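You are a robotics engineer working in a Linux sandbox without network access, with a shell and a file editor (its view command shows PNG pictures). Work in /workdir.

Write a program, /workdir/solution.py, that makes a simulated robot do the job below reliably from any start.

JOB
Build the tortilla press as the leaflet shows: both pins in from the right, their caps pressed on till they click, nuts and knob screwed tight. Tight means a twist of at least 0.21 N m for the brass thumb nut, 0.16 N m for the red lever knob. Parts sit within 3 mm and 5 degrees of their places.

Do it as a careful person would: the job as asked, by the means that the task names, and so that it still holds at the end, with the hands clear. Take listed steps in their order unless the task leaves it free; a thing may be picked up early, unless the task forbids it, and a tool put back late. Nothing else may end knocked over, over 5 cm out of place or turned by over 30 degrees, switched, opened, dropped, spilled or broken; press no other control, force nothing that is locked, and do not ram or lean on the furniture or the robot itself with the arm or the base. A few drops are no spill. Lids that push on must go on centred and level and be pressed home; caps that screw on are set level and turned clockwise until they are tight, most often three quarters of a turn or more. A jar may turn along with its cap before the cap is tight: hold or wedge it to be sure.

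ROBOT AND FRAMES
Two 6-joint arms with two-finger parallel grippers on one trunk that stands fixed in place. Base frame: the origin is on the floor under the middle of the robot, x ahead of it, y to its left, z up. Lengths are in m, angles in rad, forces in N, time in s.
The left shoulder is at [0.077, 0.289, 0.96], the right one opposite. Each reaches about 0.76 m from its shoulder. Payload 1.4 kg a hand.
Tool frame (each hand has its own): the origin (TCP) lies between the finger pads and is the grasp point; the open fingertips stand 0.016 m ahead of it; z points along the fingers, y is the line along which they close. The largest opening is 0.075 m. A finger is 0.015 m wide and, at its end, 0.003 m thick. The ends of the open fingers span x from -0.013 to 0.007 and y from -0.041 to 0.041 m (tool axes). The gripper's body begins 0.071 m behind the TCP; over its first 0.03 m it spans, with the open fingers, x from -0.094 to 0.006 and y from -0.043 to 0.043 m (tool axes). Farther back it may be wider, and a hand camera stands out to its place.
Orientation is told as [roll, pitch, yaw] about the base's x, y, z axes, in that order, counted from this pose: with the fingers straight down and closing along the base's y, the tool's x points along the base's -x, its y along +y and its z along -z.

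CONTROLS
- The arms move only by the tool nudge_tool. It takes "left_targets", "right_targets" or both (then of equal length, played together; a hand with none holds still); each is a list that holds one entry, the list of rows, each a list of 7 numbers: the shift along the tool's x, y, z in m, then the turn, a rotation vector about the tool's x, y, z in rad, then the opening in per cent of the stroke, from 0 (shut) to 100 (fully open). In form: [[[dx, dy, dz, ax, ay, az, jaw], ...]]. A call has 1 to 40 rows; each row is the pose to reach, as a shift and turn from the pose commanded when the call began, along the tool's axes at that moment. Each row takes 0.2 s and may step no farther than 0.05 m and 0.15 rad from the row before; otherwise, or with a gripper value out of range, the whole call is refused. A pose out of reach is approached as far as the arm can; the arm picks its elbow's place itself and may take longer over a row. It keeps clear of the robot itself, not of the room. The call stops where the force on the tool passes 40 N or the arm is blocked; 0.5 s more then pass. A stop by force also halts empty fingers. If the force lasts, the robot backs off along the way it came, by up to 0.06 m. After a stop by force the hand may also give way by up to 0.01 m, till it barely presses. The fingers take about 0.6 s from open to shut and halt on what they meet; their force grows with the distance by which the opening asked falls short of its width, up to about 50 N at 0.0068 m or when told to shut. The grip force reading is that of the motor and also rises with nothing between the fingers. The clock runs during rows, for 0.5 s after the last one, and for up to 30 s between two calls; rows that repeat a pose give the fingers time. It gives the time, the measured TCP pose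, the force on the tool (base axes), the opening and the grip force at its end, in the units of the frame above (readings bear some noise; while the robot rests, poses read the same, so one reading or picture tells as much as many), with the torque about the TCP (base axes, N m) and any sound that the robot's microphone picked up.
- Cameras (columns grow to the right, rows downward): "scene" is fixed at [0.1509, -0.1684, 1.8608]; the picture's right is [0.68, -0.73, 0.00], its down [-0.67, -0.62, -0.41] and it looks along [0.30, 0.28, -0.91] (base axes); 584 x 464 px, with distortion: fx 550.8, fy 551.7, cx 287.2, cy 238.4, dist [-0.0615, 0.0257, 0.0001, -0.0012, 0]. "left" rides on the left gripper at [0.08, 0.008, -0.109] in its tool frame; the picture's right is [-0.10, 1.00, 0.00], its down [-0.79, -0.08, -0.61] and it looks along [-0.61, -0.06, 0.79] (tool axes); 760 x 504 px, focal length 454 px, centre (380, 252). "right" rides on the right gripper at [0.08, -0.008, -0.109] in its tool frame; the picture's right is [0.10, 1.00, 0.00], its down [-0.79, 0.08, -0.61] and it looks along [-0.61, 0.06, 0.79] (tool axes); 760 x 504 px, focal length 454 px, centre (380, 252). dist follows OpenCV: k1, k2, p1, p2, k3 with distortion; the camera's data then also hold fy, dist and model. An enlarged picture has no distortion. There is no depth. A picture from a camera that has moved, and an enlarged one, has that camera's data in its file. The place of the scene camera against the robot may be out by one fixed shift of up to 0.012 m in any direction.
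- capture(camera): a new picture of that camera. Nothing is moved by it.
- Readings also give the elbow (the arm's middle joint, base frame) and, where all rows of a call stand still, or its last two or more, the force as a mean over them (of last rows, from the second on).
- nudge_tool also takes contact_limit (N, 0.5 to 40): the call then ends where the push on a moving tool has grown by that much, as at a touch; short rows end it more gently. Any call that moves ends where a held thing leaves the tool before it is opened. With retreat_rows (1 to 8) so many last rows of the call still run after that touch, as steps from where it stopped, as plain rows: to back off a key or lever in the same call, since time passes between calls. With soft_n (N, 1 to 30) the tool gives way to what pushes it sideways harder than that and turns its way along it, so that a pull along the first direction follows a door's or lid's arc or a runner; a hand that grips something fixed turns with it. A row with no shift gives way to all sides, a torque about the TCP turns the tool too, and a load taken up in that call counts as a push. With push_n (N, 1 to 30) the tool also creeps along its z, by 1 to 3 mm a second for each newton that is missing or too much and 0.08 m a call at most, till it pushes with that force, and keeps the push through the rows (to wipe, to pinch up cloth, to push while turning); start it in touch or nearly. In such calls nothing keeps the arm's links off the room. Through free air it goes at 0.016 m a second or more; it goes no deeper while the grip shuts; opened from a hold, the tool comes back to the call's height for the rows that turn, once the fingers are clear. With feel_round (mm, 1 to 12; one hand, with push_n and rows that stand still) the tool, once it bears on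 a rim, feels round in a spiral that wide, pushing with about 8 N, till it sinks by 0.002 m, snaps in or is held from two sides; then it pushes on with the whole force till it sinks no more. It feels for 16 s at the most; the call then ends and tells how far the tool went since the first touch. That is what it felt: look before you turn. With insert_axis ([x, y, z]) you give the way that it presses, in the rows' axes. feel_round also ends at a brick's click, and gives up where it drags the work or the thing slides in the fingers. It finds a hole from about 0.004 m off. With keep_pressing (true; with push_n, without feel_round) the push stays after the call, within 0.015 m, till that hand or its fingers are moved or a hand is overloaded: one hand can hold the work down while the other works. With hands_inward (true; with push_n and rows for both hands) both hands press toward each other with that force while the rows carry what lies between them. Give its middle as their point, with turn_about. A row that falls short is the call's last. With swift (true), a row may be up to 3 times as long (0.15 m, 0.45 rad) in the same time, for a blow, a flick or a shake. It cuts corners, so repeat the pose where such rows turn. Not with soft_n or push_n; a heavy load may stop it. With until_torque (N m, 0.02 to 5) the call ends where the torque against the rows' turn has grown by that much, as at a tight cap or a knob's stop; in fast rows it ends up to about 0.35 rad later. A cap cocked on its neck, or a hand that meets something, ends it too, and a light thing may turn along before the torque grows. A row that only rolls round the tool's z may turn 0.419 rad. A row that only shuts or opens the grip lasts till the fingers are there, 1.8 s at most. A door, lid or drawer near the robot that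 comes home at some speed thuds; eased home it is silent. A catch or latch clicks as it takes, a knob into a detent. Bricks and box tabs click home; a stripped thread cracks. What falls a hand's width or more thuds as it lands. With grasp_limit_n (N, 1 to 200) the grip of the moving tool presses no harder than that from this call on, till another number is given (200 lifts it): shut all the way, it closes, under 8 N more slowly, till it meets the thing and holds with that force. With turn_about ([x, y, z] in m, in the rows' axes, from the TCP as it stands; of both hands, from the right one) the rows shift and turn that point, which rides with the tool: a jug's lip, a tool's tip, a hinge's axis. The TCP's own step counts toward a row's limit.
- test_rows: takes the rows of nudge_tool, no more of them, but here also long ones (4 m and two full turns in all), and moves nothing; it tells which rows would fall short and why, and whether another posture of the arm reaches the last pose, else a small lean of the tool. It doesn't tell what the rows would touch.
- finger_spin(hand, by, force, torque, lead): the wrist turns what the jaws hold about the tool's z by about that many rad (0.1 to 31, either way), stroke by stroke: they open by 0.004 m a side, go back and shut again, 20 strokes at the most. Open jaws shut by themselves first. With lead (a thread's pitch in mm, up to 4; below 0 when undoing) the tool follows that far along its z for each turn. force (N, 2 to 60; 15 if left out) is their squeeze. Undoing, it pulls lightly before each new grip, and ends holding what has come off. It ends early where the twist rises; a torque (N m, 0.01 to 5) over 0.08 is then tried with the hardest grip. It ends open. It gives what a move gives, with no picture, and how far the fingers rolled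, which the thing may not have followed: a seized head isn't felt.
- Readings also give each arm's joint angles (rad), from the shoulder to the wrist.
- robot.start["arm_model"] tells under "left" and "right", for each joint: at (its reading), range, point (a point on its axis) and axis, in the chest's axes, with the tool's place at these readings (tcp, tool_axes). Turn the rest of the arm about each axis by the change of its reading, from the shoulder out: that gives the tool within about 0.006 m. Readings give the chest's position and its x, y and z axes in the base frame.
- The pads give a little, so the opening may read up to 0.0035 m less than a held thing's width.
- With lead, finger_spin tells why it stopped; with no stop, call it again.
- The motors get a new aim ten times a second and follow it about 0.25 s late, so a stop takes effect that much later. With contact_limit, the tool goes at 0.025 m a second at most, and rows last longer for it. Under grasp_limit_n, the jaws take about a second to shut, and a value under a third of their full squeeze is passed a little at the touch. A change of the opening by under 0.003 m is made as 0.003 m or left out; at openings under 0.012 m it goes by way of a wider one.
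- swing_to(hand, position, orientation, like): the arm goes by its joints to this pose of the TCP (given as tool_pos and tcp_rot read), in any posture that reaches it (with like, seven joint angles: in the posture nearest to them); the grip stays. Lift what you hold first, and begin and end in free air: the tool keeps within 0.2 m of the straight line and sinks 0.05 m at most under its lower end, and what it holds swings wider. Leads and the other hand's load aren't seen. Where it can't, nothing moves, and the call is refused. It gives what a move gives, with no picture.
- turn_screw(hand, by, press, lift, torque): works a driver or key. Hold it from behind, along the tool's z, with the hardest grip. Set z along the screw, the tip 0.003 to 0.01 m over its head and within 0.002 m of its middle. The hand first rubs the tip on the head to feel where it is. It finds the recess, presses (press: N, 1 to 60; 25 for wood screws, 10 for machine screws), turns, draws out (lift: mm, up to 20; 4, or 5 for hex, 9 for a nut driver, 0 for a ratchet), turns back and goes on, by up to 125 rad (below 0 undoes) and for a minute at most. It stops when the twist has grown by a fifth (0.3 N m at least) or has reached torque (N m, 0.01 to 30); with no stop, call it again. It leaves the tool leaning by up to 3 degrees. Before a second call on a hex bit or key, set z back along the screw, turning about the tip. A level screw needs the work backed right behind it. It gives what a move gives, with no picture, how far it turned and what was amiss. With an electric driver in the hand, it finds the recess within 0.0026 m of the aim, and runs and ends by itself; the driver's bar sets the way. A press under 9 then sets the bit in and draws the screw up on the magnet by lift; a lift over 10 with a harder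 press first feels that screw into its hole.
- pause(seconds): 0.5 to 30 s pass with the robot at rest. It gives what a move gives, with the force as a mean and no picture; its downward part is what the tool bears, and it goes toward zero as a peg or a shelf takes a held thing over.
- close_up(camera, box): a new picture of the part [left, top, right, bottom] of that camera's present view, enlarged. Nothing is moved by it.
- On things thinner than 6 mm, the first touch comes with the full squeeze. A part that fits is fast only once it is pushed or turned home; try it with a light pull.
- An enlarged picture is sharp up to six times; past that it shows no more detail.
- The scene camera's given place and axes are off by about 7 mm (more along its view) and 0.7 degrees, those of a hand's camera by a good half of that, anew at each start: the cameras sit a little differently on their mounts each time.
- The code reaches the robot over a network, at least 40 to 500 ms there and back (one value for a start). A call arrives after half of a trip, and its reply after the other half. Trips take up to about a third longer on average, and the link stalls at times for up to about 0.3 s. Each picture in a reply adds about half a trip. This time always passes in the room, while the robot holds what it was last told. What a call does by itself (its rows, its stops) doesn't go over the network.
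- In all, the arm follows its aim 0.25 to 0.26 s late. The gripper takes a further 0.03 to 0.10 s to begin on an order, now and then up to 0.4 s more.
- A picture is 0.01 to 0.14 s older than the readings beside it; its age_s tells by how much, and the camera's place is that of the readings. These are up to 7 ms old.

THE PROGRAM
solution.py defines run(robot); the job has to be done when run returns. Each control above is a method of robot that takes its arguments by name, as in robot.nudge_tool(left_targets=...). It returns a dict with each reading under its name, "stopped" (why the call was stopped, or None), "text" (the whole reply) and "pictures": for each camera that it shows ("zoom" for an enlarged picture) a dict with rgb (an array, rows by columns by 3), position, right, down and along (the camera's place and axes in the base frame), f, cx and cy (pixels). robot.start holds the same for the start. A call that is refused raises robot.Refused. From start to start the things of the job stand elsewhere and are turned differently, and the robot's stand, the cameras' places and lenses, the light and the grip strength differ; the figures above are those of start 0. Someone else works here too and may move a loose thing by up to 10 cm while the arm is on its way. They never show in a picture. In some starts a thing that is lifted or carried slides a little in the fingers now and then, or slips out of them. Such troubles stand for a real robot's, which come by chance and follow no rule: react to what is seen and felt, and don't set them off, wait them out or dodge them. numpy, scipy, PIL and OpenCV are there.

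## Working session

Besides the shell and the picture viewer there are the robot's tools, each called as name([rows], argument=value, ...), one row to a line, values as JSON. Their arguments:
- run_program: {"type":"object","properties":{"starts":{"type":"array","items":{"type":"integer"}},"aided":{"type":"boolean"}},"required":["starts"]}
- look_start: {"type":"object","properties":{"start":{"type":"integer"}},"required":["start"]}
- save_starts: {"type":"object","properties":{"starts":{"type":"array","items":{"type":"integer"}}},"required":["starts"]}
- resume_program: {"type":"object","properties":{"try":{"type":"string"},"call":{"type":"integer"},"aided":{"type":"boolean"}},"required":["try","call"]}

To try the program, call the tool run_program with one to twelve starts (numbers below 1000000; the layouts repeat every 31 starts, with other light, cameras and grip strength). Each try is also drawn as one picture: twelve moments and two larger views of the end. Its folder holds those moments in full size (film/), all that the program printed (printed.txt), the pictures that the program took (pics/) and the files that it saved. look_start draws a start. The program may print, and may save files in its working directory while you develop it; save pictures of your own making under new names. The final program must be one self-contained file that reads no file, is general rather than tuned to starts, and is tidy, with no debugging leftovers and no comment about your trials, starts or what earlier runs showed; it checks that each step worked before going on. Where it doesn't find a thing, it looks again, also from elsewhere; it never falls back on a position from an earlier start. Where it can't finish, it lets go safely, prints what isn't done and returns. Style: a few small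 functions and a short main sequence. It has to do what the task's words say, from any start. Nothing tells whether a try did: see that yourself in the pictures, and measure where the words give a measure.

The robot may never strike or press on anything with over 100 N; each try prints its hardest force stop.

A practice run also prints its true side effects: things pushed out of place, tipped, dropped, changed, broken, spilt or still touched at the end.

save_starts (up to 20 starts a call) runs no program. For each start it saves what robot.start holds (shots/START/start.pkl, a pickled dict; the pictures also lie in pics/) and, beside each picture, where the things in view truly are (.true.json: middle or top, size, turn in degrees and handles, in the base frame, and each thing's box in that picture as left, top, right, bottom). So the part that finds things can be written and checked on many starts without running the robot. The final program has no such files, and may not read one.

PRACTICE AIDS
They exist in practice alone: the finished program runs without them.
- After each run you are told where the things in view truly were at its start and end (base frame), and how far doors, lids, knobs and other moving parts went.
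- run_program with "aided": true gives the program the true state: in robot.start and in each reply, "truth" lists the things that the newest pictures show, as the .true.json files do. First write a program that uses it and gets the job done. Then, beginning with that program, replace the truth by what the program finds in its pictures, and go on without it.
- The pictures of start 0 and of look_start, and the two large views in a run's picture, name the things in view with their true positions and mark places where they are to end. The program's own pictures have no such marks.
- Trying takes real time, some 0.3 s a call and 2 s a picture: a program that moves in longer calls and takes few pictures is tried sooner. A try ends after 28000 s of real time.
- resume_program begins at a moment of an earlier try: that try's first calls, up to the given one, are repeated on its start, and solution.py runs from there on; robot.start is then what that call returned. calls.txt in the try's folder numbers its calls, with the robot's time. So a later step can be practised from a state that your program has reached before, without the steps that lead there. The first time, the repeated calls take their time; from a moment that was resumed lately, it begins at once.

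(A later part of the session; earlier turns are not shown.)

```bash
cd /workdir && ls && wc -l src/*.py && cat ed.py && cat build.py && cat dev.py
```

```text
build.py
chock.py
cmds.py
cp.py
dev.py
e1.py
ed.py
exp_a.py
exp_b.py
exp_c.py
exp_d.py
exp_e.py
exp_fine.py
exp_survey.py
g_.py
guardS.pkl
lib.py
mont.py
old
ov.py
params.json
pics
runs
shots
show.py
sim.py
sims.sh
solution.py
src
start0
sum.sh
t1.py
t2.py
t3.py
t_.py
tfind.py
tfind2.py
tguard.py
tguard2.py
tguard3.py
tl.py
tp.sh
tpaint.py
tpaint2.py
tplan.py
tr.sh
ttrack.py
  107 src/a_geom.py
   67 src/b_kin.py
  146 src/c_shape.py
   97 src/d_parts.py
  251 src/e_view.py
  216 src/f_arm.py
  170 src/g_plan.py
  138 src/h_cell.py
  152 src/i_find.py
  224 src/j_hand.py
  294 src/k_join.py
   80 src/l_main.py
 1942 total
def sub(f,a,b):
    f=glob.glob(f'/workdir/src/{f}_*.py')[0] if len(f)==1 else f
    s=open(f).read();assert s.count(a)>=1,(f,a);open(f,'w').write(s.replace(a,b,1))
def put(f,start,end,text):
    f=glob.glob(f'/workdir/src/{f}_*.py')[0]
    s=open(f).read();a=s.index(start);b=s.index(end,a+1) if end else len(s);open(f,'w').write(s[:a]+text+s[b:])
import glob
"""build.py -> final; build.py dev [key=value ...] [extra.py] -> traced"""
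import glob,sys
s='\n'.join(open(f).read().strip('\n')+'\n\n' for f in sorted(glob.glob('/workdir/src/*.py'))).rstrip('\n')+'\n'
if sys.argv[1:]:
    cfg={a.split('=')[0]:(int(v) if (v:=a.split('=')[1]).isdigit() else v) for a in sys.argv[1:] if '=' in a}
    s+=f'\n\nCONFIG={cfg!r}\n'+open('/workdir/dev.py').read()
    for f in sys.argv[1:]:
        if f.endswith('.py'): s+='\n\n'+open(f).read()
open('/workdir/solution.py','w').write(s)
print(len(s.splitlines()),'lines')
# ======== development tracing (never in the final file)
import pickle,time,os,sys,json,traceback,io
np.set_printoptions(precision=1,suppress=True,linewidth=200,floatmode='fixed')
NAMES={'press base':['base'],'pressing plate':['plate'],'pressure block':['block'],'lever fork':['fork'],'press lever':['lever'],'long pin':['long pin'],'short pin':['short pin'],'red pin cap':['first cap','second cap'],'brass thumb nut':['first nut','second nut'],'red lever knob':['knob']}
class Dev: n=0;t=0;depth=0;cell=None;looks=[];out=None;truth={};calls=[];robot=None
def log(*a):
    Dev.out.write(f"{Dev.n:4d} {Dev.t:6.1f} "+' '*Dev.depth+' '.join(str(x) for x in a)+'\n');Dev.out.flush()
def things_of(t,T):
    if isinstance(t,dict):
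        if 'name' in t: T.append(t)
        else:
            for v in t.values(): things_of(v,T)
    elif isinstance(t,list):
        for v in t: things_of(v,T)
    return T
class Spy:
    def __init__(s,robot): s.robot=robot;s.start=robot.start;s.Refused=robot.Refused
    def __getattr__(s,name):
        if name.startswith('__'): raise AttributeError(name)
        def call(**k):
            try: r=getattr(s.robot,name)(**k)
            except s.robot.Refused as e: Dev.n+=1;log('REFUSED',name,e);raise
            Dev.n+=1;Dev.t=r.get('time',Dev.t);Dev.truth=things_of(r.get('truth'),[]) or Dev.truth
            Dev.calls.append((Dev.n,name,k,{a:b for a,b in r.items() if a not in('pictures','truth')}))
            if name in('capture','close_up'):
                Dev.pic=(Dev.n,r['pictures'][k['camera'] if name=='capture' else 'zoom']);Dev.saved=False
            else:
                side=k.get('hand') or [a for a in('left','right') if a+'_targets' in k][0] if name!='pause' else 'left'
                rows=len(k[side+'_targets'][0]) if side+'_targets' in k else ''
                extra=[l for l in r['text'].splitlines() if not l.startswith(('time','left_','right_','chest','left joints','right joints'))]
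                log('.',name[:5],side[0],rows,{a:b for a,b in k.items() if a not in('left_targets','right_targets','hand','position','like','orientation')} or '',
                    f"w{r[side+'_grip_width']*1e3:.1f} g{r[side+'_gripper_force']} F{r.get(side+'_mean force',r[side+'_contact_force'])} T{r[side+'_wrist_torque']}",'STOP '+str(r['stopped']) if r['stopped'] else '',*extra)
            return r
        return call
def truth_error(part):
    ts=[t for t in Dev.truth if part.name in NAMES.get(t['name'],())]
    if not ts or not part.known: return ''
    t=min(ts,key=lambda t:norm(part.middle-t['centre']))
    return f"err{(part.middle-t['centre'])*1e3} true tilt {t['tilt']} yaw {t['yaw']}"
def statics():
    out={}
    for k,v in globals().items():
        if isinstance(v,(Kind,Shape)): out[k]=v
        if isinstance(v,Kind): out[k+'.shape']=v.shape
        if isinstance(v,dict) and k.isupper():
            for i,x in enumerate(v.values()):
                if isinstance(x,Shape): out[f'{k}.{i}']=x
    out.update({k:globals()[k] for k in('Cell','Arm','Thing','Belief','Grasp','Seat')})
    return out
class Saver(pickle.Pickler):
    def persistent_id(s,o):
        if isinstance(o,Spy): return 'robot'
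        if isinstance(o,(Kind,Shape,type)): return next((k for k,v in statics().items() if v is o),None)
class Loader(pickle.Unpickler):
    def persistent_load(s,k): return Dev.robot if k=='robot' else statics()[k]
def checkpoint(tag):
    if not Dev.cell: return
    for arm in Dev.cell.arms: arm.reply={k:v for k,v in arm.reply.items() if k not in('pictures','truth')}
    with open(f'cp_{Dev.n}.pkl','wb') as f: Saver(f).dump((Dev.n,Dev.cell))
    log('== checkpoint',tag)
def short(x):
    if isinstance(x,Thing): return x.name
    if isinstance(x,Arm): return x.side
    if isinstance(x,Seat): return 'seat of '+x.part.name
    if isinstance(x,(bool,np.bool_,int,str)) or x is None: return str(x)
    if isinstance(x,float): return f'{x:.4g}'
    if isinstance(x,Station): return f'station({x.arm.side})'
    if isinstance(x,(list,tuple)) and len(x)<5: return '['+','.join(short(y) for y in x)+']'
    return ''
def traced(name,cp=False):
    f=globals()[name]
    def g(*a,**k):
        if cp and Dev.cell: checkpoint(name)
        log('>',name,*[short(x) for x in a if short(x)]);Dev.depth+=1;t0=time.process_time()
        try: r=f(*a,**k)
        except Trouble as e: Dev.depth-=1;log('<',name,'TROUBLE',e);raise
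        Dev.depth-=1
        seat=next((x for x in a if isinstance(x,Seat)),None)
        note=f'offset {seat.offset()*1e3} turn {twist(inv(seat.pose())@seat.part.pose)[3:]/DEG}' if seat and seat.part.known else ''
        if r is not None or note or time.process_time()-t0>3: log('<',name,short(r),note,f'cpu {time.process_time()-t0:.0f}')
        return r
    globals()[name]=g
for _n in 'fetch insert regrasp survey hunt search inspect plan_fetch take_hold pick_up carry let_go put_down make_room watch press_together align drive park way_round press_cap screw_down verify recover tighten'.split():
    if _n in globals(): traced(_n)
for _n in 'recheck place_part fit_pin fit_cap screw_on peck stroke set_aside free_hands locate'.split(): traced(_n)
traced('do_step',True);STEPS=[(*s[:4],globals()[s[4].__name__ if 0 else n]) for s,n in zip(STEPS,[s[4].__name__ for s in STEPS])]
_print=print
def print(*a): log('PRINT',*a,'' if isinstance(sys.exc_info()[1],Trouble) else traceback.format_exc());_print(*a);checkpoint('trouble')
_track=track
def track(cell,arm,picture,thing,shape=None):
    before=inv(arm.camera.pose)@thing.pose
    fit=_track(cell,arm,picture,thing,shape)
    if not Dev.saved:
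        Dev.saved=True;cv2.imwrite(f'p{Dev.pic[0]}.jpg',picture.rgb[...,::-1],[1,95])
    if thing.kind:
        Dev.looks.append(dict(n=Dev.pic[0],f=picture.f,c=picture.centre,camera=arm.camera.pose,name=thing.name,pose=thing.pose,fit=fit.pose,good=fit.good,tool=arm.pose,width=arm.width,all={p.name:p.pose for p in cell.parts.values() if p.known},truth=Dev.truth))
        if not fit.hidden: log('see' if fit.good else 'NOT',arm.side[0],thing.name,f'n{len(fit.edges.at)} sh{fit.share:.2f} m{fit.merit:.2f}',fit.change[:3]*1e3,fit.change[3:]/DEG,truth_error(thing))
    return fit
_settle=Arm.settle
def settle(self,T,within,point=(0,0,.01)):
    _settle(self,T,within,point);log(f'settled {self.miss(T,point)*1e3:.1f}')
Arm.settle=settle
_Cell=Cell.__init__
def init(self,robot):
    _Cell(self,robot);Dev.cell=self
    if CONFIG.get('cp'):
        Dev.n,cell=Loader(open('/workdir/runs/'+CONFIG['cp'],'rb')).load()
        self.__dict__.update(cell.__dict__);self.arms[0].partner,self.arms[1].partner=self.arms[::-1]
        for a in self.arms: a.__dict__.setdefault('clicks',.5)
Cell.__init__=init
_run=run
def run(robot):
    global survey
    Dev.out=open('trace.txt','w');Dev.robot=Spy(robot)
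    if CONFIG.get('cp'): survey=lambda cell:None
    if CONFIG.get('steps'): del STEPS[CONFIG['steps']:]
    try: (globals().get('experiment') or _run)(Dev.robot)
    except Exception: log(traceback.format_exc());print(traceback.format_exc()[-600:])
    checkpoint('end');pickle.dump(Dev.looks,open('looks.pkl','wb'));pickle.dump(Dev.calls,open('calls.pkl','wb'))
    print('calls',Dev.n,'time',Dev.t,'cpu',round(time.process_time()))
```

```bash
cd /workdir && cat src/f_arm.py
```

```text
# ---------------------------------------------------------------- what is believed about parts and arms

class Belief:
    """The covariance of a Kalman filter, whose members keep their own means."""

    def __init__(self):
        self.cov, self.members = np.zeros((0, 0)), []

    def add(self, member, cov):
        first = len(self.cov)
        self.cov = block_diag(self.cov, cov)
        self.members.append(member)
        return slice(first, len(self.cov))

    def fade(self, slot, keep, cov):
        self.cov[slot] *= keep
        self.cov[:, slot] *= keep
        self.cov[slot, slot] += cov

    def update(self, rates, info, pull):
        cross = self.cov @ rates.T
        gain = cross @ inv(np.eye(len(info)) + info @ rates @ cross)
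        self.cov -= gain @ info @ cross.T
        self.cov = (self.cov + self.cov.T) / 2
        for member in self.members:
            member.correct((gain @ pull)[member.slot])


class Thing:
    """Something with a pose, counted from its parent (a part or a hand) or else from the robot's base."""

    def __init__(self, belief, name, kind=None):
        self.belief, self.name, self.kind = belief, name, kind
        self.parent, self.local, self.sure, self.strayed, self.last, self.not_at = None, None, False, False, None, []
        self.slot, self.cradled = belief.add(self, np.zeros((6, 6))), kind in CRADLES

    @property
    def pose(self):
        return self.parent.pose @ self.local if self.parent else self.local

    @property
    def known(self):
        return self.local is not None and (not self.parent or self.parent.known)

    @property
    def middle(self):
        return place(self.pose, self.kind.shape.middle)

    @property
    def rests(self):
        return [*self.kind.rests, *self.kind.falls * self.strayed]

    def rates(self):
        rates = self.parent.rates() if self.parent else np.zeros((6, len(self.belief.cov)))
        rates[:, self.slot] += adjoint(self.pose)
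        return rates

    def correct(self, change):
        if self.local is not None:
            self.local = nudged(self.local, change)

    def attach(self, parent, T, cov=np.zeros((6, 6))):
        self.parent, self.local = parent, inv(parent.pose) @ T if parent else T
        self.belief.fade(self.slot, 0, cov)

    def lose(self):
        self.last, self.parent, self.local, self.sure, self.strayed = self.middle, None, None, False, True

    def doubt(self, shift, turn, axes=None):
        self.belief.fade(self.slot, 1, part_spread(self.kind, self.pose, shift, turn, axes))


def part_spread(kind, T, shift, turn, axes=None):
    """Doubt about a part's pose, given in some axes (or the base's, at its middle), in the part's own axes."""
    A = adjoint(inv(T) @ (pose(place(T, kind.shape.middle)) if axes is None else axes))
    A[5] *= not kind.is_round
    return A @ spread(shift, turn) @ A.T


class Arm:
    """Each joint truly stands off its reading by an offset, a flex under torque, backlash and a changing rest."""
    known = True
    ERRORS = np.array([[0, -8, 0, 0, 0, 0], [0, 1, .1, 7, 6, 6], [1, 0, 0, 1.2, 1.7, .7], [0] * 6]) * 1e-3
    DOUBTS = np.array([[22, 14, 10, 28, 28, 55], [.5, .4, .6, 3, 5, 3], [.7, .3, .3, 1.5, 1.5, 1], [1.2, 1.2, 1.5, 3, 3, 3]]) * 1e-3

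    def __init__(self, robot, side, belief):
        self.robot, self.side, self.belief = robot, side, belief
        self.errors, self.slot = self.ERRORS.copy(), belief.add(self, np.diag(self.DOUBTS.ravel() ** 2))
        self.q, self.goal, self.way, self.trim, self.push, self.outside = None, *np.zeros((5, 6))
        self.held, self.grasp, self.carrying, self.clicks, self.whim = None, None, False, 0, 0
        self.read(robot.start)
        self.command, self.adrift, self.jaw, self.partner = tool_pose(side, self.q), True, self.width, None
        self.camera = Thing(belief, "camera")
        self.camera.attach(self, self.pose @ MOUNT[side], spread([2.8, 2.8, 3.8], .25))

    def read(self, reply):
        T = pose(reply[self.side + "_tool_pos"], Rotation.from_euler("xyz", reply[self.side + "_tcp_rot"]).as_rotvec())
        q = joints_for(self.side, T @ DOWN)
        if self.q is not None:
            keep = np.exp(-norm(q - self.q) / .25)
            self.errors[3] *= keep
            self.trim *= np.exp(-(norm(q - self.q) / .5) ** 2)
            self.belief.fade(slice(self.slot.stop - 6, self.slot.stop), keep, np.diag(self.DOUBTS[3] ** 2) * (1 - keep ** 2))
        self.q, self.width, self.reply = q, reply[self.side + "_grip_width"], reply
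        self.force = reply[self.side + "_contact_force"] + (9.81 * self.held.kind.mass if self.carrying else 0) * Z
        self.torque, self.factors = np.array(reply[self.side + "_wrist_torque"]), self.error_factors(q, self.outside)
        self.correct(np.zeros(24))

    def error_factors(self, q, outside):
        torques = own_torques(self.side, q) + outside
        return np.array([np.ones(6), torques, np.clip(torques / .1 - self.way, -1, 1), np.ones(6)])

    def correct(self, change):
        self.errors += change.reshape(4, 6)
        self.joints = self.q + (self.errors * self.factors).sum(0)
        self.pose = tool_pose(self.side, self.joints)

    def rates(self):
        rates = np.zeros((6, len(self.belief.cov)))
        rates[:, self.slot] = np.tile(joint_twists(self.side, self.joints).T, 4) * self.factors.ravel()
        return rates

    def room(self, T):
        return room(joints_for(self.side, T) - self.errors[0])

    def solids(self):
        return arm_solids(self.side, self.joints, self.width)

    def picture(self, focus=None, reach=.083):
        """A new picture, enlarged to show no more than some reach round a point."""
        point = Z if focus is None else place(inv(self.camera.pose), focus)
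        share = View.f * reach / max(point[2], .01) / View.centre[1]
        if focus is None or share > .8:
            return Picture(self.robot.capture(camera=self.side)["pictures"][self.side], self.camera.pose)
        half = View.centre * max(share, .25)
        middle = np.clip(View(self.camera.pose).project(point), half, View.size - half)
        box = np.r_[middle - half, middle + half].round().astype(int).tolist()
        return Picture(self.robot.close_up(camera=self.side, box=box)["pictures"]["zoom"], self.camera.pose)

    def aims(self, path, push):
        """The commands that bring the soft joints truly along a path, under the load and a growing push."""
        aims = []
        for k, q in enumerate(path, 1):
            load = -(self.push + (push - self.push) * k / len(path))
            if self.carrying:
                centre = place(tool_pose(self.side, q) @ self.held.local, self.held.kind.centre)
                load = load + wrench(centre, -9.81 * self.held.kind.mass * Z)
            moved = abs(q - self.goal) > .004
            self.way, self.goal = np.where(moved, np.sign(q - self.goal), self.way), np.where(moved, q, self.goal)
            self.outside = joint_twists(self.side, q) @ load
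            reading = q - (self.errors * self.error_factors(q, self.outside)).sum(0)
            aims.append(reading - self.outside / STIFFNESS + FRICTION * self.way + self.trim)
        self.push = push
        return tool_pose(self.side, np.array(aims))

    def follow(self, path, jaw=None, push=np.zeros(6), rest=1):
        """Goes along a path of joint angles, one a row; jaw is the opening at its end, or for each row."""
        aims = self.aims(path, push)
        jaws = np.broadcast_to(self.jaw if jaw is None else jaw, len(aims))
        rows = []
        for before, aim, self.jaw in zip([self.command, *aims], aims, jaws):
            step = twist(inv(before) @ aim)
            rows += [(T, self.jaw) for T in line(before, aim, int(max(norm(step[:3]) / .045, norm(step[3:]) / .14)) + 1)]
        rows += rows[-1:] * rest
        while rows:
            now, rows = rows[:40], rows[40:]
            targets = [[*twist(inv(self.command) @ T).tolist(), float(np.clip(jaw / .00075, 0, 100))] for T, jaw in now]
            reply = self.robot.nudge_tool(**{self.side + "_targets": [targets]})
            for arm in (self, self.partner):
                arm.read(reply)
            self.command = now[-1][0]
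            self.clicks += "snap" in reply["text"]
            if reply["stopped"] or "out of reach" in reply["text"]:
                for arm in (self, self.partner) if reply["stopped"] else (self,):
                    arm.command, arm.adrift, arm.push = tool_pose(arm.side, arm.q), True, np.zeros(6)
                raise (Trouble if reply["stopped"] else FellShort)(f"the {self.side} arm was stopped")

    def move(self, T, speed=.02, **how):
        """Goes straight to a pose, at so many metres a row."""
        step = twist(inv(self.pose) @ T)
        steps = int(max(norm(step[:3]) / speed, norm(step[3:]) / (5 * speed))) + 1
        self.follow(joints_for(self.side, line(self.pose, T, steps)), **how)

    def miss(self, T, point=(0, 0, .01)):
        """How far a point of the tool is from where it is in a pose, with a share for the turn."""
        return norm(place(self.pose, point) - place(T, point)) + .02 * norm(twist(inv(T) @ self.pose)[3:])

    def steer(self, T, point, gain):
        """Trims the commands by what a point of the tool has missed a pose; slight turns are left to the friction."""
        turn = twist(inv(self.pose) @ T)[3:]
        goal = self.pose @ pose(turn=turn - np.clip(turn, -.006, .006))
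        goal[:3, 3] += place(T, point) - place(goal, point)
        self.trim = np.clip(self.trim + gain * (joints_for(self.side, goal) - self.joints), -.06, .06)

    def settle(self, T, within, point=(0, 0, .01)):
        """Goes to a pose, till a point of the tool has truly got there or the hand touches something."""
        for gain in (.8, .6, .5, .3):
            self.move(T)
            touching = norm(self.force) > 4.5
            if touching or self.miss(T, point) < within:
                break
            self.steer(T, point, gain)
        if self.miss(T, point) > (.005 if touching else .009):
            raise Trouble(f"the {self.side} hand is held up by something")

    def grip(self, jaw):
        self.follow([self.joints], jaw, self.push, rest=3)

    def anchor(self):
        """In free air, makes the commanded pose known again."""
        T = self.command @ DOWN
        with suppress(self.robot.Refused):
            self.read(self.robot.swing_to(hand=self.side, position=T[:3, 3].tolist(), like=list(self.reply[self.side + "_joint angles"]),
                                          orientation=Rotation.from_matrix(T[:3, :3]).as_euler("xyz").tolist()))
            self.adrift = False
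```

```bash
cd /workdir && cat src/k_join.py
```

```text
# ---------------------------------------------------------------- joining the parts

class Seat:
    """The place of a part on its mate, with the most force that it may take to get it there."""

    def __init__(self, part, mate, local, force, short=0.):
        self.part, self.mate, self.local, self.force = part, mate, local @ pose(short * Z), force
        self.entry = part.kind.entry - short

    def short(self, height):
        return Seat(self.part, self.mate, self.local, self.force, height)

    def pose(self, height=0.):
        return self.mate.pose @ self.local @ pose(height * Z)

    def tool(self, height, aside=(0, 0)):
        return self.pose(height) @ pose([*aside, 0]) @ inv(self.part.local)

    def lead(self):
        """The held part's leading point, in the tool's axes."""
        return place(self.part.local, self.part.kind.lead)

    def offset(self):
        """Where the part's leading point is, counted from where it belongs."""
        return place(inv(self.pose()) @ self.part.pose, self.part.kind.lead) - self.part.kind.lead

    def match(self):
        """Gives the seat that like turn about its axis which the part has."""
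        kind, T = self.part.kind, inv(self.pose()) @ self.part.pose
        roll, step = np.arctan2(T[1, 0], T[0, 0]), 2 * np.pi / len(kind.likes)
        self.local = self.local @ spin(Z, roll if kind.is_round else round(roll / step) * step)

    def doubt(self, view=None, solids=()):
        """How far across the seat the leading point may be off: as it is, or after a picture from a view."""
        things, axes = (self.part, self.mate), frame(place(self.part.pose, self.part.kind.lead), *self.pose()[:3, 1:3].T)
        rates = np.concatenate([adjoint(inv(axes)) @ thing.rates() for thing in things])
        cov = rates @ self.part.belief.cov @ rates.T + np.tile(spread(3, 1), (2, 2))
        for thing, rows in zip(things, np.split(np.eye(12), 2)) if view else ():
            edges, rows = Edges(view, thing.kind.shape, thing.pose, solids), adjoint(inv(thing.pose) @ axes) @ rows
            info, _ = edges.evidence(edges.trust * (norm(place(thing.pose, edges.at) - axes[:3, 3]) < .1), edges.trust)
            cov = cov @ inv(np.eye(12) + rows.T @ info @ rows @ cov)
        apart = np.eye(2, 12) - np.eye(2, 12, 6)
        return np.sqrt(np.linalg.eigvalsh(apart @ cov @ apart.T)[1])

    def holds(self, height, play=.004):
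        """Whether the part sits squarely in its seat, at most this far from home."""
        if not (self.part.known and self.mate.known):
            return False
        self.match()
        offset, turn = self.offset(), twist(inv(self.pose()) @ self.part.pose)[3:]
        return -.004 < offset[2] < height and norm(offset[:2]) < play and norm(turn) < (9 if self.part.kind.is_round else 4) * DEG

    def entered(self):
        return self.holds(self.entry - .004)

    def push(self, force):
        return wrench(place(self.part.pose, self.part.kind.centre), -force * self.pose()[:3, 2])

    def way(self, height):
        return [self.pose(h) for h in np.linspace(height, 0, 3 + int(height / .07))]

    def stations(self, cell, arms, height, grasps=None, *ignored):
        """The stations for taking the part home from a height, as if some other parts were not there."""
        return [Station(arm, self.part.kind, self.way(height), cell.obstacles(self.part, *ignored), BOARD + .003, grasps, self.force)
                for arm in arms]


def watch(cell, arm, seat):
    """Looks with the free hand's camera at the held part and its mate, from where that tells the most."""
    watcher, part = arm.partner, seat.part
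    focus = place(part.pose, part.kind.lead)
    sweeps = [solid for h in (0, seat.entry / 2) for solid in arm_solids(arm.side, joints_for(arm.side, seat.tool(h)), .075)]
    if watcher.grasp or not aim_camera(cell, watcher, viewpoints(watcher, focus, .3),
                                       lambda view, solids: -8 * np.log(seat.doubt(view, solids)), sweeps):
        return []
    return look(cell, watcher, part, focus=focus)


def approach(cell, arm, seat, gap, aside=(0, 0)):
    T = seat.tool(seat.entry + gap, aside)
    if clearance(arm, joints_for(arm.side, T), arm.width, cell.obstacles()).min() < -.004:
        raise Trouble(f"the {seat.part.name} sits badly in the fingers")
    arm.settle(T, MM, seat.lead())


def align(cell, arm, seat, views):
    """Lines the held part up with its seat, as seen from its own hand and from so many other sides or more."""
    seen = see_load(cell, arm)
    for count in range(views + 2):
        if count >= views and seat.doubt() < .0007:
            break
        seen += watch(cell, arm, seat)
        if seat.part in seen and set(seen) & set(cell.built):
            approach(cell, arm, seat, .007)
    if seat.part not in seen or not (set(seen) & set(cell.built) or arm.partner.grasp):
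        raise Trouble(f"the {seat.part.name} and the press do not show as expected")


def drive(arm, seat, aside=(0, 0), most=None):
    """Pushes the held part toward home in short steps, harder where it sticks; tells whether it got there."""
    force, free = 0, arm.torque
    while (height := seat.offset()[2]) > .0008:
        entering = height > seat.entry - .004
        if height > seat.entry - .03 and not force:
            arm.steer(seat.tool(height, aside), seat.lead())
        step = min(height + .001, .003 if entering else .006)
        arm.follow([joints_for(arm.side, seat.tool(height - step, aside))], push=seat.push(force))
        check_load(arm, .1)
        if entering and norm(arm.torque - free) > .3:
            return False
        if height - seat.offset()[2] > .3 * step:
            force = max(force - 1, 0)
        elif force >= (2 if entering else most or seat.force):
            return height < .0025
        else:
            force += 1 + force // 3
    return True


def peck(cell, arm, seat, most=None):
    """Tries to get the held part into its seat, a little to the side where it does not go in at once."""
    for count, aside in enumerate(np.r_[np.zeros((2, 2)), place(spin(Z, np.arange(8) * 2.4), .0015 * X)[:, :2]]):
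        align(cell, arm, seat, 1 if count else 2)
        approach(cell, arm, seat, .004, aside)
        drive(arm, seat, aside, most)
        cell.base.doubt([.7, .7, 0], [0, 0, .3])
        check_load(arm, .5)
        see_load(cell, arm)
        if seat.offset()[2] < .002 or seat.offset()[2] < seat.entry - .004 and drive(arm, seat, aside, most):
            return
        arm.move(seat.tool(seat.entry + .007), .008)
        check_load(arm, .5)
    raise Trouble(f"the {seat.part.name} does not go into its place")


def bring(cell, seat, arms):
    """Clears the way to a seat and brings the part before it; gives the arm that holds it."""
    def plan(*ignored):
        return plan_fetch(cell, seat.part, seat.stations(cell, arms, seat.entry + .02, None, *ignored), *ignored)

    goal = fetch(cell, seat.part, lambda: make_room(cell, seat.part, seat.way(seat.entry + .02), plan))
    seat.local = seat.local @ carry(cell, goal)
    return goal.arm


def place_part(cell, seat, arms=None):
    arm = bring(cell, seat, arms or cell.arms)
    peck(cell, arm, seat)
    let_go(cell, arm, seat.mate)


def plan_regrasp(cell, seat, arms, *ignored):
    """How to grip a part that sticks in its seat, so that the hand can get it home; a pin by its head."""
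    seat.match()
    stations = seat.stations(cell, arms, max(seat.offset()[2], 0), HEAD_GRASPS if seat.part.kind is LONG_PIN else None, *ignored)
    for station in stations if seat.part.kind.torque else ():
        station.favour_long_strokes()
    return best_station(stations)


def room_to_regrasp(cell, seat, arms):
    return make_room(cell, seat.part, [seat.part.pose], partial(plan_regrasp, cell, seat, arms))


def regrasp(cell, seat, arms):
    """Grips a part in its seat, after making room if both hands are free; gives the arm that does."""
    legs = not any(arm.grasp for arm in cell.arms) and room_to_regrasp(cell, seat, arms) or plan_regrasp(cell, seat, arms)
    if not legs:
        raise Trouble(f"the {seat.part.name} is out of reach")
    ((station,), g), = legs
    take_hold(cell, station.arm, seat.part, station.grasps[g], seat.part.kind.likes[station.best_like(g)])
    return station.arm


def fit_pin(cell, seat):
    """The long pin is carried by its shaft, where it balances, and gripped anew for the second half of its way."""
    arm = cell.left_of_press().partner
    if not seat.entered():
        place_part(cell, seat.short(.085 * (seat.part.kind is LONG_PIN)), [arm])
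    if seat.offset()[2] > .002:
        regrasp(cell, seat, [arm])
        take_over(arm, seat.part)
        see_load(cell, arm)
        drive(arm, seat)
        let_go(cell, arm, seat.mate)


def press_together(cell, arm, seat):
    """Presses the cap on ever harder till it clicks, with the other hand pushing back on the pin."""
    brace, stay, force = arm.partner, arm.partner.joints, 0
    while force < seat.force and cell.clicks() == cell.caps():
        force += 3
        brace.follow([stay] * 2, push=-seat.push(force))
        arm.follow([joints_for(arm.side, seat.tool(seat.offset()[2] - MM))] * 2, push=seat.push(force))
    for force in range(force - 4, -4, -4):
        for hand, way in ((arm, 1), (brace, -1)):
            hand.follow([hand.joints], push=seat.push(way * max(force, 0)))


def press_cap(cell, seat, pin):
    arm = cell.left_of_press()
    if seat.entered():
        take_over(regrasp(cell, seat, [arm]), seat.part)
    else:
        room_to_regrasp(cell, pin, [arm.partner])
        align(cell, bring(cell, seat, [arm]), seat, 2)
    regrasp(cell, pin, [arm.partner])
    if not seat.entered():
        peck(cell, arm, seat.short(.003), 4)
    press_together(cell, arm, seat)
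    let_go(cell, arm, seat.mate)
    for force in (2, 4):
        arm.partner.follow([arm.partner.joints], push=pin.push(force))
    let_go(cell, arm.partner)


def fit_cap(cell, seat):
    """The click tells that the cap is fast; the pin is left pushed home."""
    if cell.clicks() == cell.caps():
        press_cap(cell, seat, Seat(seat.mate, seat.mate.parent, seat.mate.local, seat.force))
    if cell.clicks() == cell.caps():
        raise Trouble(f"the {seat.part.name} has not clicked")
    seat.part.attach(seat.mate, seat.pose(), spread(.3, .5))
    seat.mate.doubt([0, 0, 2], 0, seat.mate.pose)


def free_turn(cell, arm, seat, way):
    """How far the hand can turn round a part in its seat, from where it first gripped it."""
    angles = way * np.arange(72) * .05
    q = joints_for(arm.side, seat.part.pose @ spin(Z, angles) @ arm.grasp.tool)
    gaps = clearance(arm, q, arm.grasp.width + .008, cell.obstacles(seat.part) + arm.partner.solids()).min(1)
    free = (room(q - arm.errors[0]) > .13) & (gaps > min(gaps[0], 0) - .0005)
    return angles[np.argmin(np.r_[free[1:], False])]


def go_back(arm, part, angle, first):
    """Opens the fingers, turns back round the part and grips it again."""
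    angles = np.r_[angle, np.linspace(angle, first, int(abs(first - angle) / .12) + 2), first]
    arm.follow(joints_for(arm.side, part.pose @ spin(Z, angles) @ arm.grasp.tool), arm.grasp.width + .008)
    arm.grip(0)


def stroke(arm, seat, angle, turn):
    """Turns the part clockwise with a light push, and gives the twist that this takes in the end."""
    part, turns = seat.part, np.linspace(0, turn, int(turn / .11) + 2)[1:]
    sunk = min(turn * PITCH / (2 * np.pi), max(seat.offset()[2], 0))
    poses = spin(Z, angle - turns)
    poses[:, 2, 3] = -sunk * turns / turn
    arm.follow(joints_for(arm.side, part.pose @ poses @ arm.grasp.tool), push=seat.push(2), rest=3)
    if abs(arm.width - arm.grasp.width + .001) > .004 or arm.miss(part.pose @ poses[-1] @ arm.grasp.tool) > .007:
        raise Trouble(f"the fingers have lost the {part.name}")
    part.attach(seat.mate, seat.pose(seat.offset()[2] - sunk), spread([.3, .3, 1.2], .3))
    return arm.torque @ seat.pose()[:3, 2]


def tighten(cell, arm, seat, angle, twists, pace):
    """Turns stroke by stroke, in short ones once the twist rises, till that is well above what the part needs."""
    part, need = seat.part, seat.part.kind.torque
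    for count in range(400):
        idle = np.clip(np.median(twists), .06, .15)
        if count > 1 and np.mean(twists[-2:]) > idle + 1.6 * need or count > 9 and np.mean(twists[-10:]) > idle + 1.15 * need:
            return angle
        if count % 5 == 1:
            look(cell, arm, part)
        first, last = (free_turn(cell, arm, seat, way) for way in (1, -1))
        if angle < last + min(.25, (first - last) / 2) or not count and len(twists) > 1:
            go_back(arm, part, angle, first)
            angle = first
        slack = max(seat.offset()[2] - .0025, 0) * 2 * np.pi / PITCH
        turn = max(min(slack + (.06 if max(twists[-2:]) > idle + .07 else pace), angle - last), .03)
        twists.append(stroke(arm, seat, angle, turn))
        angle -= turn
    raise Trouble(f"the {part.name} does not get tight")


def centre_lever(cell, arm):
    """Swings the lever by its knob to the middle of its play."""
    for _ in range(2):
        aside = (inv(cell.base.pose) @ arm.pose @ inv(arm.grasp.tool))[1, 3]
        arm.move(pose(-aside * cell.base.pose[:3, 1]) @ arm.pose)


def screw_on(cell, seat):
    """Sets a part on its thread and tightens it, then tries its tightness with a new grip."""
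    if not seat.entered():
        place_part(cell, seat.short(THREAD))
        seat.part.doubt([0, 0, 2], 0)
    arm, angle, twists = regrasp(cell, seat, cell.arms), 0, [0]
    for pace in (.25, .1):
        angle = tighten(cell, arm, seat, angle, twists, pace)
    if seat.part.kind is KNOB:
        look(cell, arm, seat.part)
        centre_lever(cell, arm)
    let_go(cell, arm)
```

```bash
cd /workdir && cat src/j_hand.py src/l_main.py
```

```text
# ---------------------------------------------------------------- picking up and putting down

def underside(kind, T):
    return place(T, kind.shape.corners)[:, 2].min()


def table_station(cell, arm, part, T, *ignored):
    """The station for picking a part up from a pose, or putting it down there."""
    chocks = .0035 * (part.kind is CAP and part.cradled and T is part.pose)
    floor = underside(part.kind, T) + max(chocks, .001)
    return Station(arm, part.kind, [pose(.03 * Z) @ T, T], cell.obstacles(part, *ignored), floor)


def spot_under(part):
    """The point of the table under a part, and how far round it the table is known to be level."""
    return np.r_[place(part.pose, part.kind.centre)[:2], underside(part.kind, part.pose)], part.kind.shape.radius


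def resting_places(cell, part, *ignored):
    """Free poses in which the part can be put down for a while, each with an extra cost."""
    kind, plate, solids = part.kind, cell.parts["plate"], cell.obstacles(part, *ignored)
    points = [point for point, size in cell.spots + [spot_under(part)] * (not part.cradled and not part.parent) if size > .6 * kind.shape.radius]
    if kind.shape.radius > .09 and not kind.is_round:
        points = [point + [x, y, 0] for point in points for x, y in product((0, -.04), (0, -.035, .035))]
    if plate in cell.built and kind is not LEVER:
        points += [place(plate.pose, [x, y, .022]) for x, y in product((-.045, -.012, .04), (-.052, .052))]
        points += [place(plate.pose, [x, 0, .0398]) for x in (-.056, -.04) if kind not in (LONG_PIN, SHORT_PIN)]
    if cell.parts["fork"] not in cell.built and kind.shape.radius < .04:
        points += [place(cell.base.pose, [-.108, y, .0303]) for y in (-.03, 0, .03)]
    for point, rest in product(points, kind.rests):
        upright = abs(rest[2, 2]) > .9
        rest = pose(point - place(rest, kind.centre) * [1, 1, 0]) @ rest
        for k in range(1 if upright and kind.is_round else 12):
            T = spin(Z, k * np.pi / 6 + np.arctan2(*cell.base.pose[1::-1, 0]), point) @ rest
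            cloud = place(T, kind.shape.skin) + MM * Z
            need = np.minimum(.7 * (cloud[:, 2] - point[2]), .007)
            if all((shape.distance(place(inv(P), cloud)) > need).all() for shape, P in nearby(solids, cloud)):
                yield 0 if upright else 2, T


def plan_fetch(cell, part, goals, *ignored):
    """The legs of the cheapest way to bring a part to a goal, by up to two resting places, as if some parts were not there."""
    def both_arms(T):
        return [table_station(cell, arm, part, T, *ignored) for arm in cell.arms]

    def legs(starts, ends):
        return [[start, end] for start in starts for end in ends if start.arm is end.arm]

    starts = both_arms(part.pose)
    plans = [(0, [leg]) for leg in legs(starts, goals)]
    if best_plan(plans)[0] > 7 and len(goals) <= 2:
        rests = [(cost + 1, both_arms(T)) for cost, T in resting_places(cell, part, *ignored)]
        plans += [(cost, [first, last]) for cost, rest in rests for first in legs(starts, rest) for last in legs(rest, goals)]
        if not best_plan(plans)[1]:
            outs = [(cost, rest, leg) for cost, rest in rests for leg in legs(starts, rest) if best_plan([(0, [leg])])[1]]
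            ins = [(cost, rest, leg) for cost, rest in rests for leg in legs(rest, goals) if best_plan([(0, [leg])])[1]]
            plans = [(a + b, [first, middle, last]) for (a, out, first), (b, back, last) in product(outs[:40], ins[:40])
                     for middle in legs(out, back)]
    return best_plan(plans)[1]


def take_hold(cell, arm, part, grasp, like):
    """Closes the fingers on a part, steering by the hand's camera."""
    hold = like @ grasp.tool
    park(cell, arm.partner)
    travel(cell, arm, joints_for(arm.side, part.pose @ hold @ BACK), grasp.opening)
    arm.grasp = grasp
    for back in (.018, 0):
        if part not in look(cell, arm, part):
            part.doubt(4, 4)
            if part not in look(cell, arm, part):
                raise Trouble(f"the {part.name} is not where it was")
        if back:
            arm.settle(part.pose @ hold @ pose(-back * Z), 1.5 * MM)
    for raised in (0, .002):
        arm.settle(pose(raised * Z) @ part.pose @ hold, 1.2 * MM)
        off = twist(inv(arm.pose) @ part.pose @ hold) * [1, 0, 1, 0, 1, 0]
        arm.grasp = Grasp(hold @ inv(pose(off[:3], off[3:])), grasp.width, 0)
        arm.grip(0)
        if abs(arm.width - grasp.width + .001) < .0025:
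            return
        arm.grip(grasp.opening)
    raise Trouble(f"the fingers missed the {part.name}")


def take_over(arm, part):
    """From now on the part goes with the hand that has closed on it."""
    part.attach(arm, arm.pose @ inv(arm.grasp.tool))
    part.doubt([1, .3, 1], [1, 2, 1], arm.pose @ pose(.008 * Z))
    arm.held = part


def pick_up(cell, part, station, g):
    arm, kind = station.arm, part.kind
    take_hold(cell, arm, part, station.grasps[g], kind.likes[station.best_like(g)])
    if part.cradled:
        cell.cradles.append((CRADLES[kind], part.pose))
    elif underside(kind, part.pose) < BOARD + .01 and abs(part.pose[2, 2]) > .995:
        cell.spots.append(spot_under(part))
    take_over(arm, part)
    part.cradled, arm.carrying = False, True
    start = arm.pose
    arm.move(pose(.012 * Z) @ start, .006)
    if arm.pose[2, 3] < start[2, 3] + .004:
        let_go(cell, arm)
        raise Trouble(f"the {part.name} is stuck")
    arm.move(pose(.035 * Z) @ start, .01)
    check_load(arm)


def see_load(cell, arm):
    """Looks at how the held part sits in the fingers."""
    for _ in range(3):
        seen = look(cell, arm, arm.held)
        if arm.held in seen:
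            break
        check_load(arm)
        arm.held.doubt([3, .3, 3], [1, 6, 1], arm.pose @ pose(.008 * Z))
    return seen


def as_held(station):
    """The same station for the grasp that the hand now has, which may be less roomy than the one planned."""
    arm, part = station.arm, station.arm.held
    return Station(arm, part.kind, station.poses, station.solids, station.floor,
                   [Grasp(inv(part.local), arm.grasp.width - .008, 0)], station.force, .004, station.extra)


def carry(cell, station):
    """Takes the held part to the first pose of a station, and gives the like turn of the part that suits it."""
    arm, part = station.arm, station.arm.held
    see_load(cell, arm)
    station = as_held(station)
    like = station.best_like(0)
    if like is None:
        raise Trouble(f"the {part.name} sits badly in the fingers")
    travel(cell, arm, station.q[0, like, 0])
    return part.kind.likes[like]


def let_go(cell, arm, mate=None):
    """Takes all load off the fingers, opens them and draws back."""
    part, arm.carrying = arm.held, False
    with suppress(Trouble):
        arm.follow([arm.joints])
    if part:
        part.attach(mate, part.pose, part_spread(part.kind, part.pose, 1, 1.5))
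    opening, arm.held, arm.grasp = arm.grasp.opening, None, None
    arm.grip(opening)
    arm.move(arm.pose @ BACK, .012)


def put_down(cell, station):
    arm, part = station.arm, station.arm.held
    T = station.poses[-1] @ carry(cell, station)
    see_load(cell, arm)
    arm.settle(pose(.008 * Z) @ T @ inv(part.local), 1.5 * MM)
    for depth in (0, .003, .006, .009, .012):
        arm.move(pose(-depth * Z) @ T @ inv(part.local), .004)
        if underside(part.kind, part.pose) - underside(part.kind, T) + depth > .0018:
            break
    let_go(cell, arm)
    part.doubt(2, 3)


def places_aside(cell, arms, part, passage=()):
    """The stations for putting a part down clear of a passage."""
    stations = []
    for cost, T in resting_places(cell, part):
        gap = gap_between(passage, [(part.kind.shape, T)]) if passage else 1
        for arm in arms if gap > .008 else ():
            stations.append(table_station(cell, arm, part, T))
            stations[-1].extra = cost + 5 * norm(T[:2, 3] - cell.origin[:2]) + 200 * max(.02 - gap, 0)
    return stations


def set_aside(cell, arm):
    """Puts the held part down wherever the grip that the hand has allows it."""
    legs = best_station([as_held(station) for station in places_aside(cell, [arm], arm.held)])
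    if not legs:
        raise Trouble(f"there is no place to put the {arm.held.name} down")
    park(cell, arm.partner)
    put_down(cell, legs[0][0][0])


def swept(part, legs):
    """The solids of a part and of the hand round it, all along the stations of a plan."""
    for station, g in ((station, g) for leg, g in legs for station in leg):
        yield from ((part.kind.shape, T) for T in station.poses)
        yield from (solid for q in station.q[g, station.best_like(g)] for solid in arm_solids(station.arm.side, q, .04)[:4])


def make_room(cell, part, poses, plan):
    """Puts aside the loose parts that stand in the way of a part or a plan for it. If there were none, gives the plan."""
    loose = {other: [(other.kind.shape, other.pose)] for other in cell.parts.values()
             if other.known and not other.parent and other not in (cell.base, part)}
    blocking = [other for other in loose if gap_between([(part.kind.shape, T) for T in poses], loose[other]) < .005]
    perched = [other for other in loose if other in blocking or underside(other.kind, other.pose) > BOARD + .015]
    for ignored in dict.fromkeys(map(tuple, (blocking, perched, loose))):
        if legs := plan(*ignored):
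            break
    else:
        raise Trouble(f"no grasp brings the {part.name} to its place")
    cell.passage += swept(part, legs)
    blocking = [other for other in ignored if gap_between(list(swept(part, legs)), loose[other]) < .02]
    for other in blocking:
        put_down(cell, fetch(cell, other, lambda: plan_fetch(cell, other, places_aside(cell, cell.arms, other, cell.passage))))
    return None if blocking else legs


def fetch(cell, part, plan):
    """Takes a part up for the last leg of a plan, which is made anew after each leg; gives the station where that ends."""
    for _ in range(5):
        locate(cell, part)
        if legs := plan():
            (start, end), g = legs[0]
            pick_up(cell, part, start, g)
            if len(legs) == 1:
                return end
            put_down(cell, end)
        elif legs is not None:
            break
    raise Trouble(f"the {part.name} could not be brought to another place")
# ---------------------------------------------------------------- the job

def across(x, y, z):
    """The seat of a pin whose head is at this point on the right."""
    return frame(np.array([x, y, z]) * MM, X, -Y)


def cap_seat(pin):
    return pose((CAP.entry - pin.entry) * Z, np.pi * X)


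STEPS = [("plate", "base", pose([0, 0, .0303]), 4, place_part),
         ("long pin", "base", across(95, -85, 42.1), 4, fit_pin),
         ("first cap", "long pin", cap_seat(LONG_PIN), 27, fit_cap),
         ("block", "plate", pose([.0261, 0, .0398]), 20, place_part),
         ("fork", "base", pose([-.11, 0, .0303]), 10, place_part),
         ("first nut", "base", pose([-.11, .068, .0423]), 3, screw_on),
         ("second nut", "base", pose([-.11, -.068, .0423]), 3, screw_on),
         ("lever", "fork", pose([0, 0, .0742]), 4, place_part),
         ("short pin", "fork", across(0, -30, 75.5), 4, fit_pin),
         ("second cap", "short pin", cap_seat(SHORT_PIN), 27, fit_cap),
         ("knob", "lever", pose([.2287, 0, .0121]), 3, screw_on)]


def verify(cell, seat):
    """Looks whether a part has stayed in its place, and from then on counts it as part of the press."""
    part = seat.part
    for built in cell.built[1:]:
        built.doubt(.4, .15)
    if not inspect(cell, part, seat.pose()[:3, 3] if part.kind.is_round else None):
        raise Trouble(f"the {part.name} does not show in its place")
    if not seat.holds(.0025, .004 if part.kind.is_round else .002):
        raise Trouble(f"the {part.name} is not home")
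    info = inv(spread(.7, .3))
    cell.belief.update(np.eye(len(cell.belief.cov))[part.slot], info, info @ twist(inv(part.local) @ seat.local))
    cell.built.append(part)


def free_hands(cell, seat):
    for arm in cell.arms:
        with suppress(Trouble):
            check_load(arm)
        if arm.held and not (arm.held is seat.part and seat.entered()):
            set_aside(cell, arm)
        elif arm.grasp:
            let_go(cell, arm, seat.mate)


def do_step(cell, seat, join):
    """Joins a part to the press; after any trouble, frees the hands, finds the press again and starts over, ever more differently."""
    for attempt in range(9):
        cell.passage = []
        for arm in cell.arms:
            arm.whim = min(max(attempt - 1, 0), 2)
        try:
            if attempt:
                free_hands(cell, seat)
                locate(cell, cell.base)
                locate(cell, seat.part)
            join(cell, seat)
            return verify(cell, seat)
        except Exception as trouble:
            print(f"{seat.part.name}: {trouble}")
    with suppress(Trouble):
        free_hands(cell, seat)
    raise Trouble(f"the {seat.part.name} could not be fitted")


def run(robot):
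    cell = Cell(robot)
    try:
        survey(cell)
        for name, mate, local, force, join in STEPS:
            if cell.parts[name] not in cell.built:
                do_step(cell, Seat(cell.parts[name], cell.parts[mate], local, force), join)
    except Trouble as trouble:
        print(f"Stopped: {trouble}. Not done:", ", ".join(name for name, *_ in STEPS if cell.parts[name] not in cell.built))
    for arm in cell.arms:
        with suppress(Trouble):
            park(cell, arm)
```

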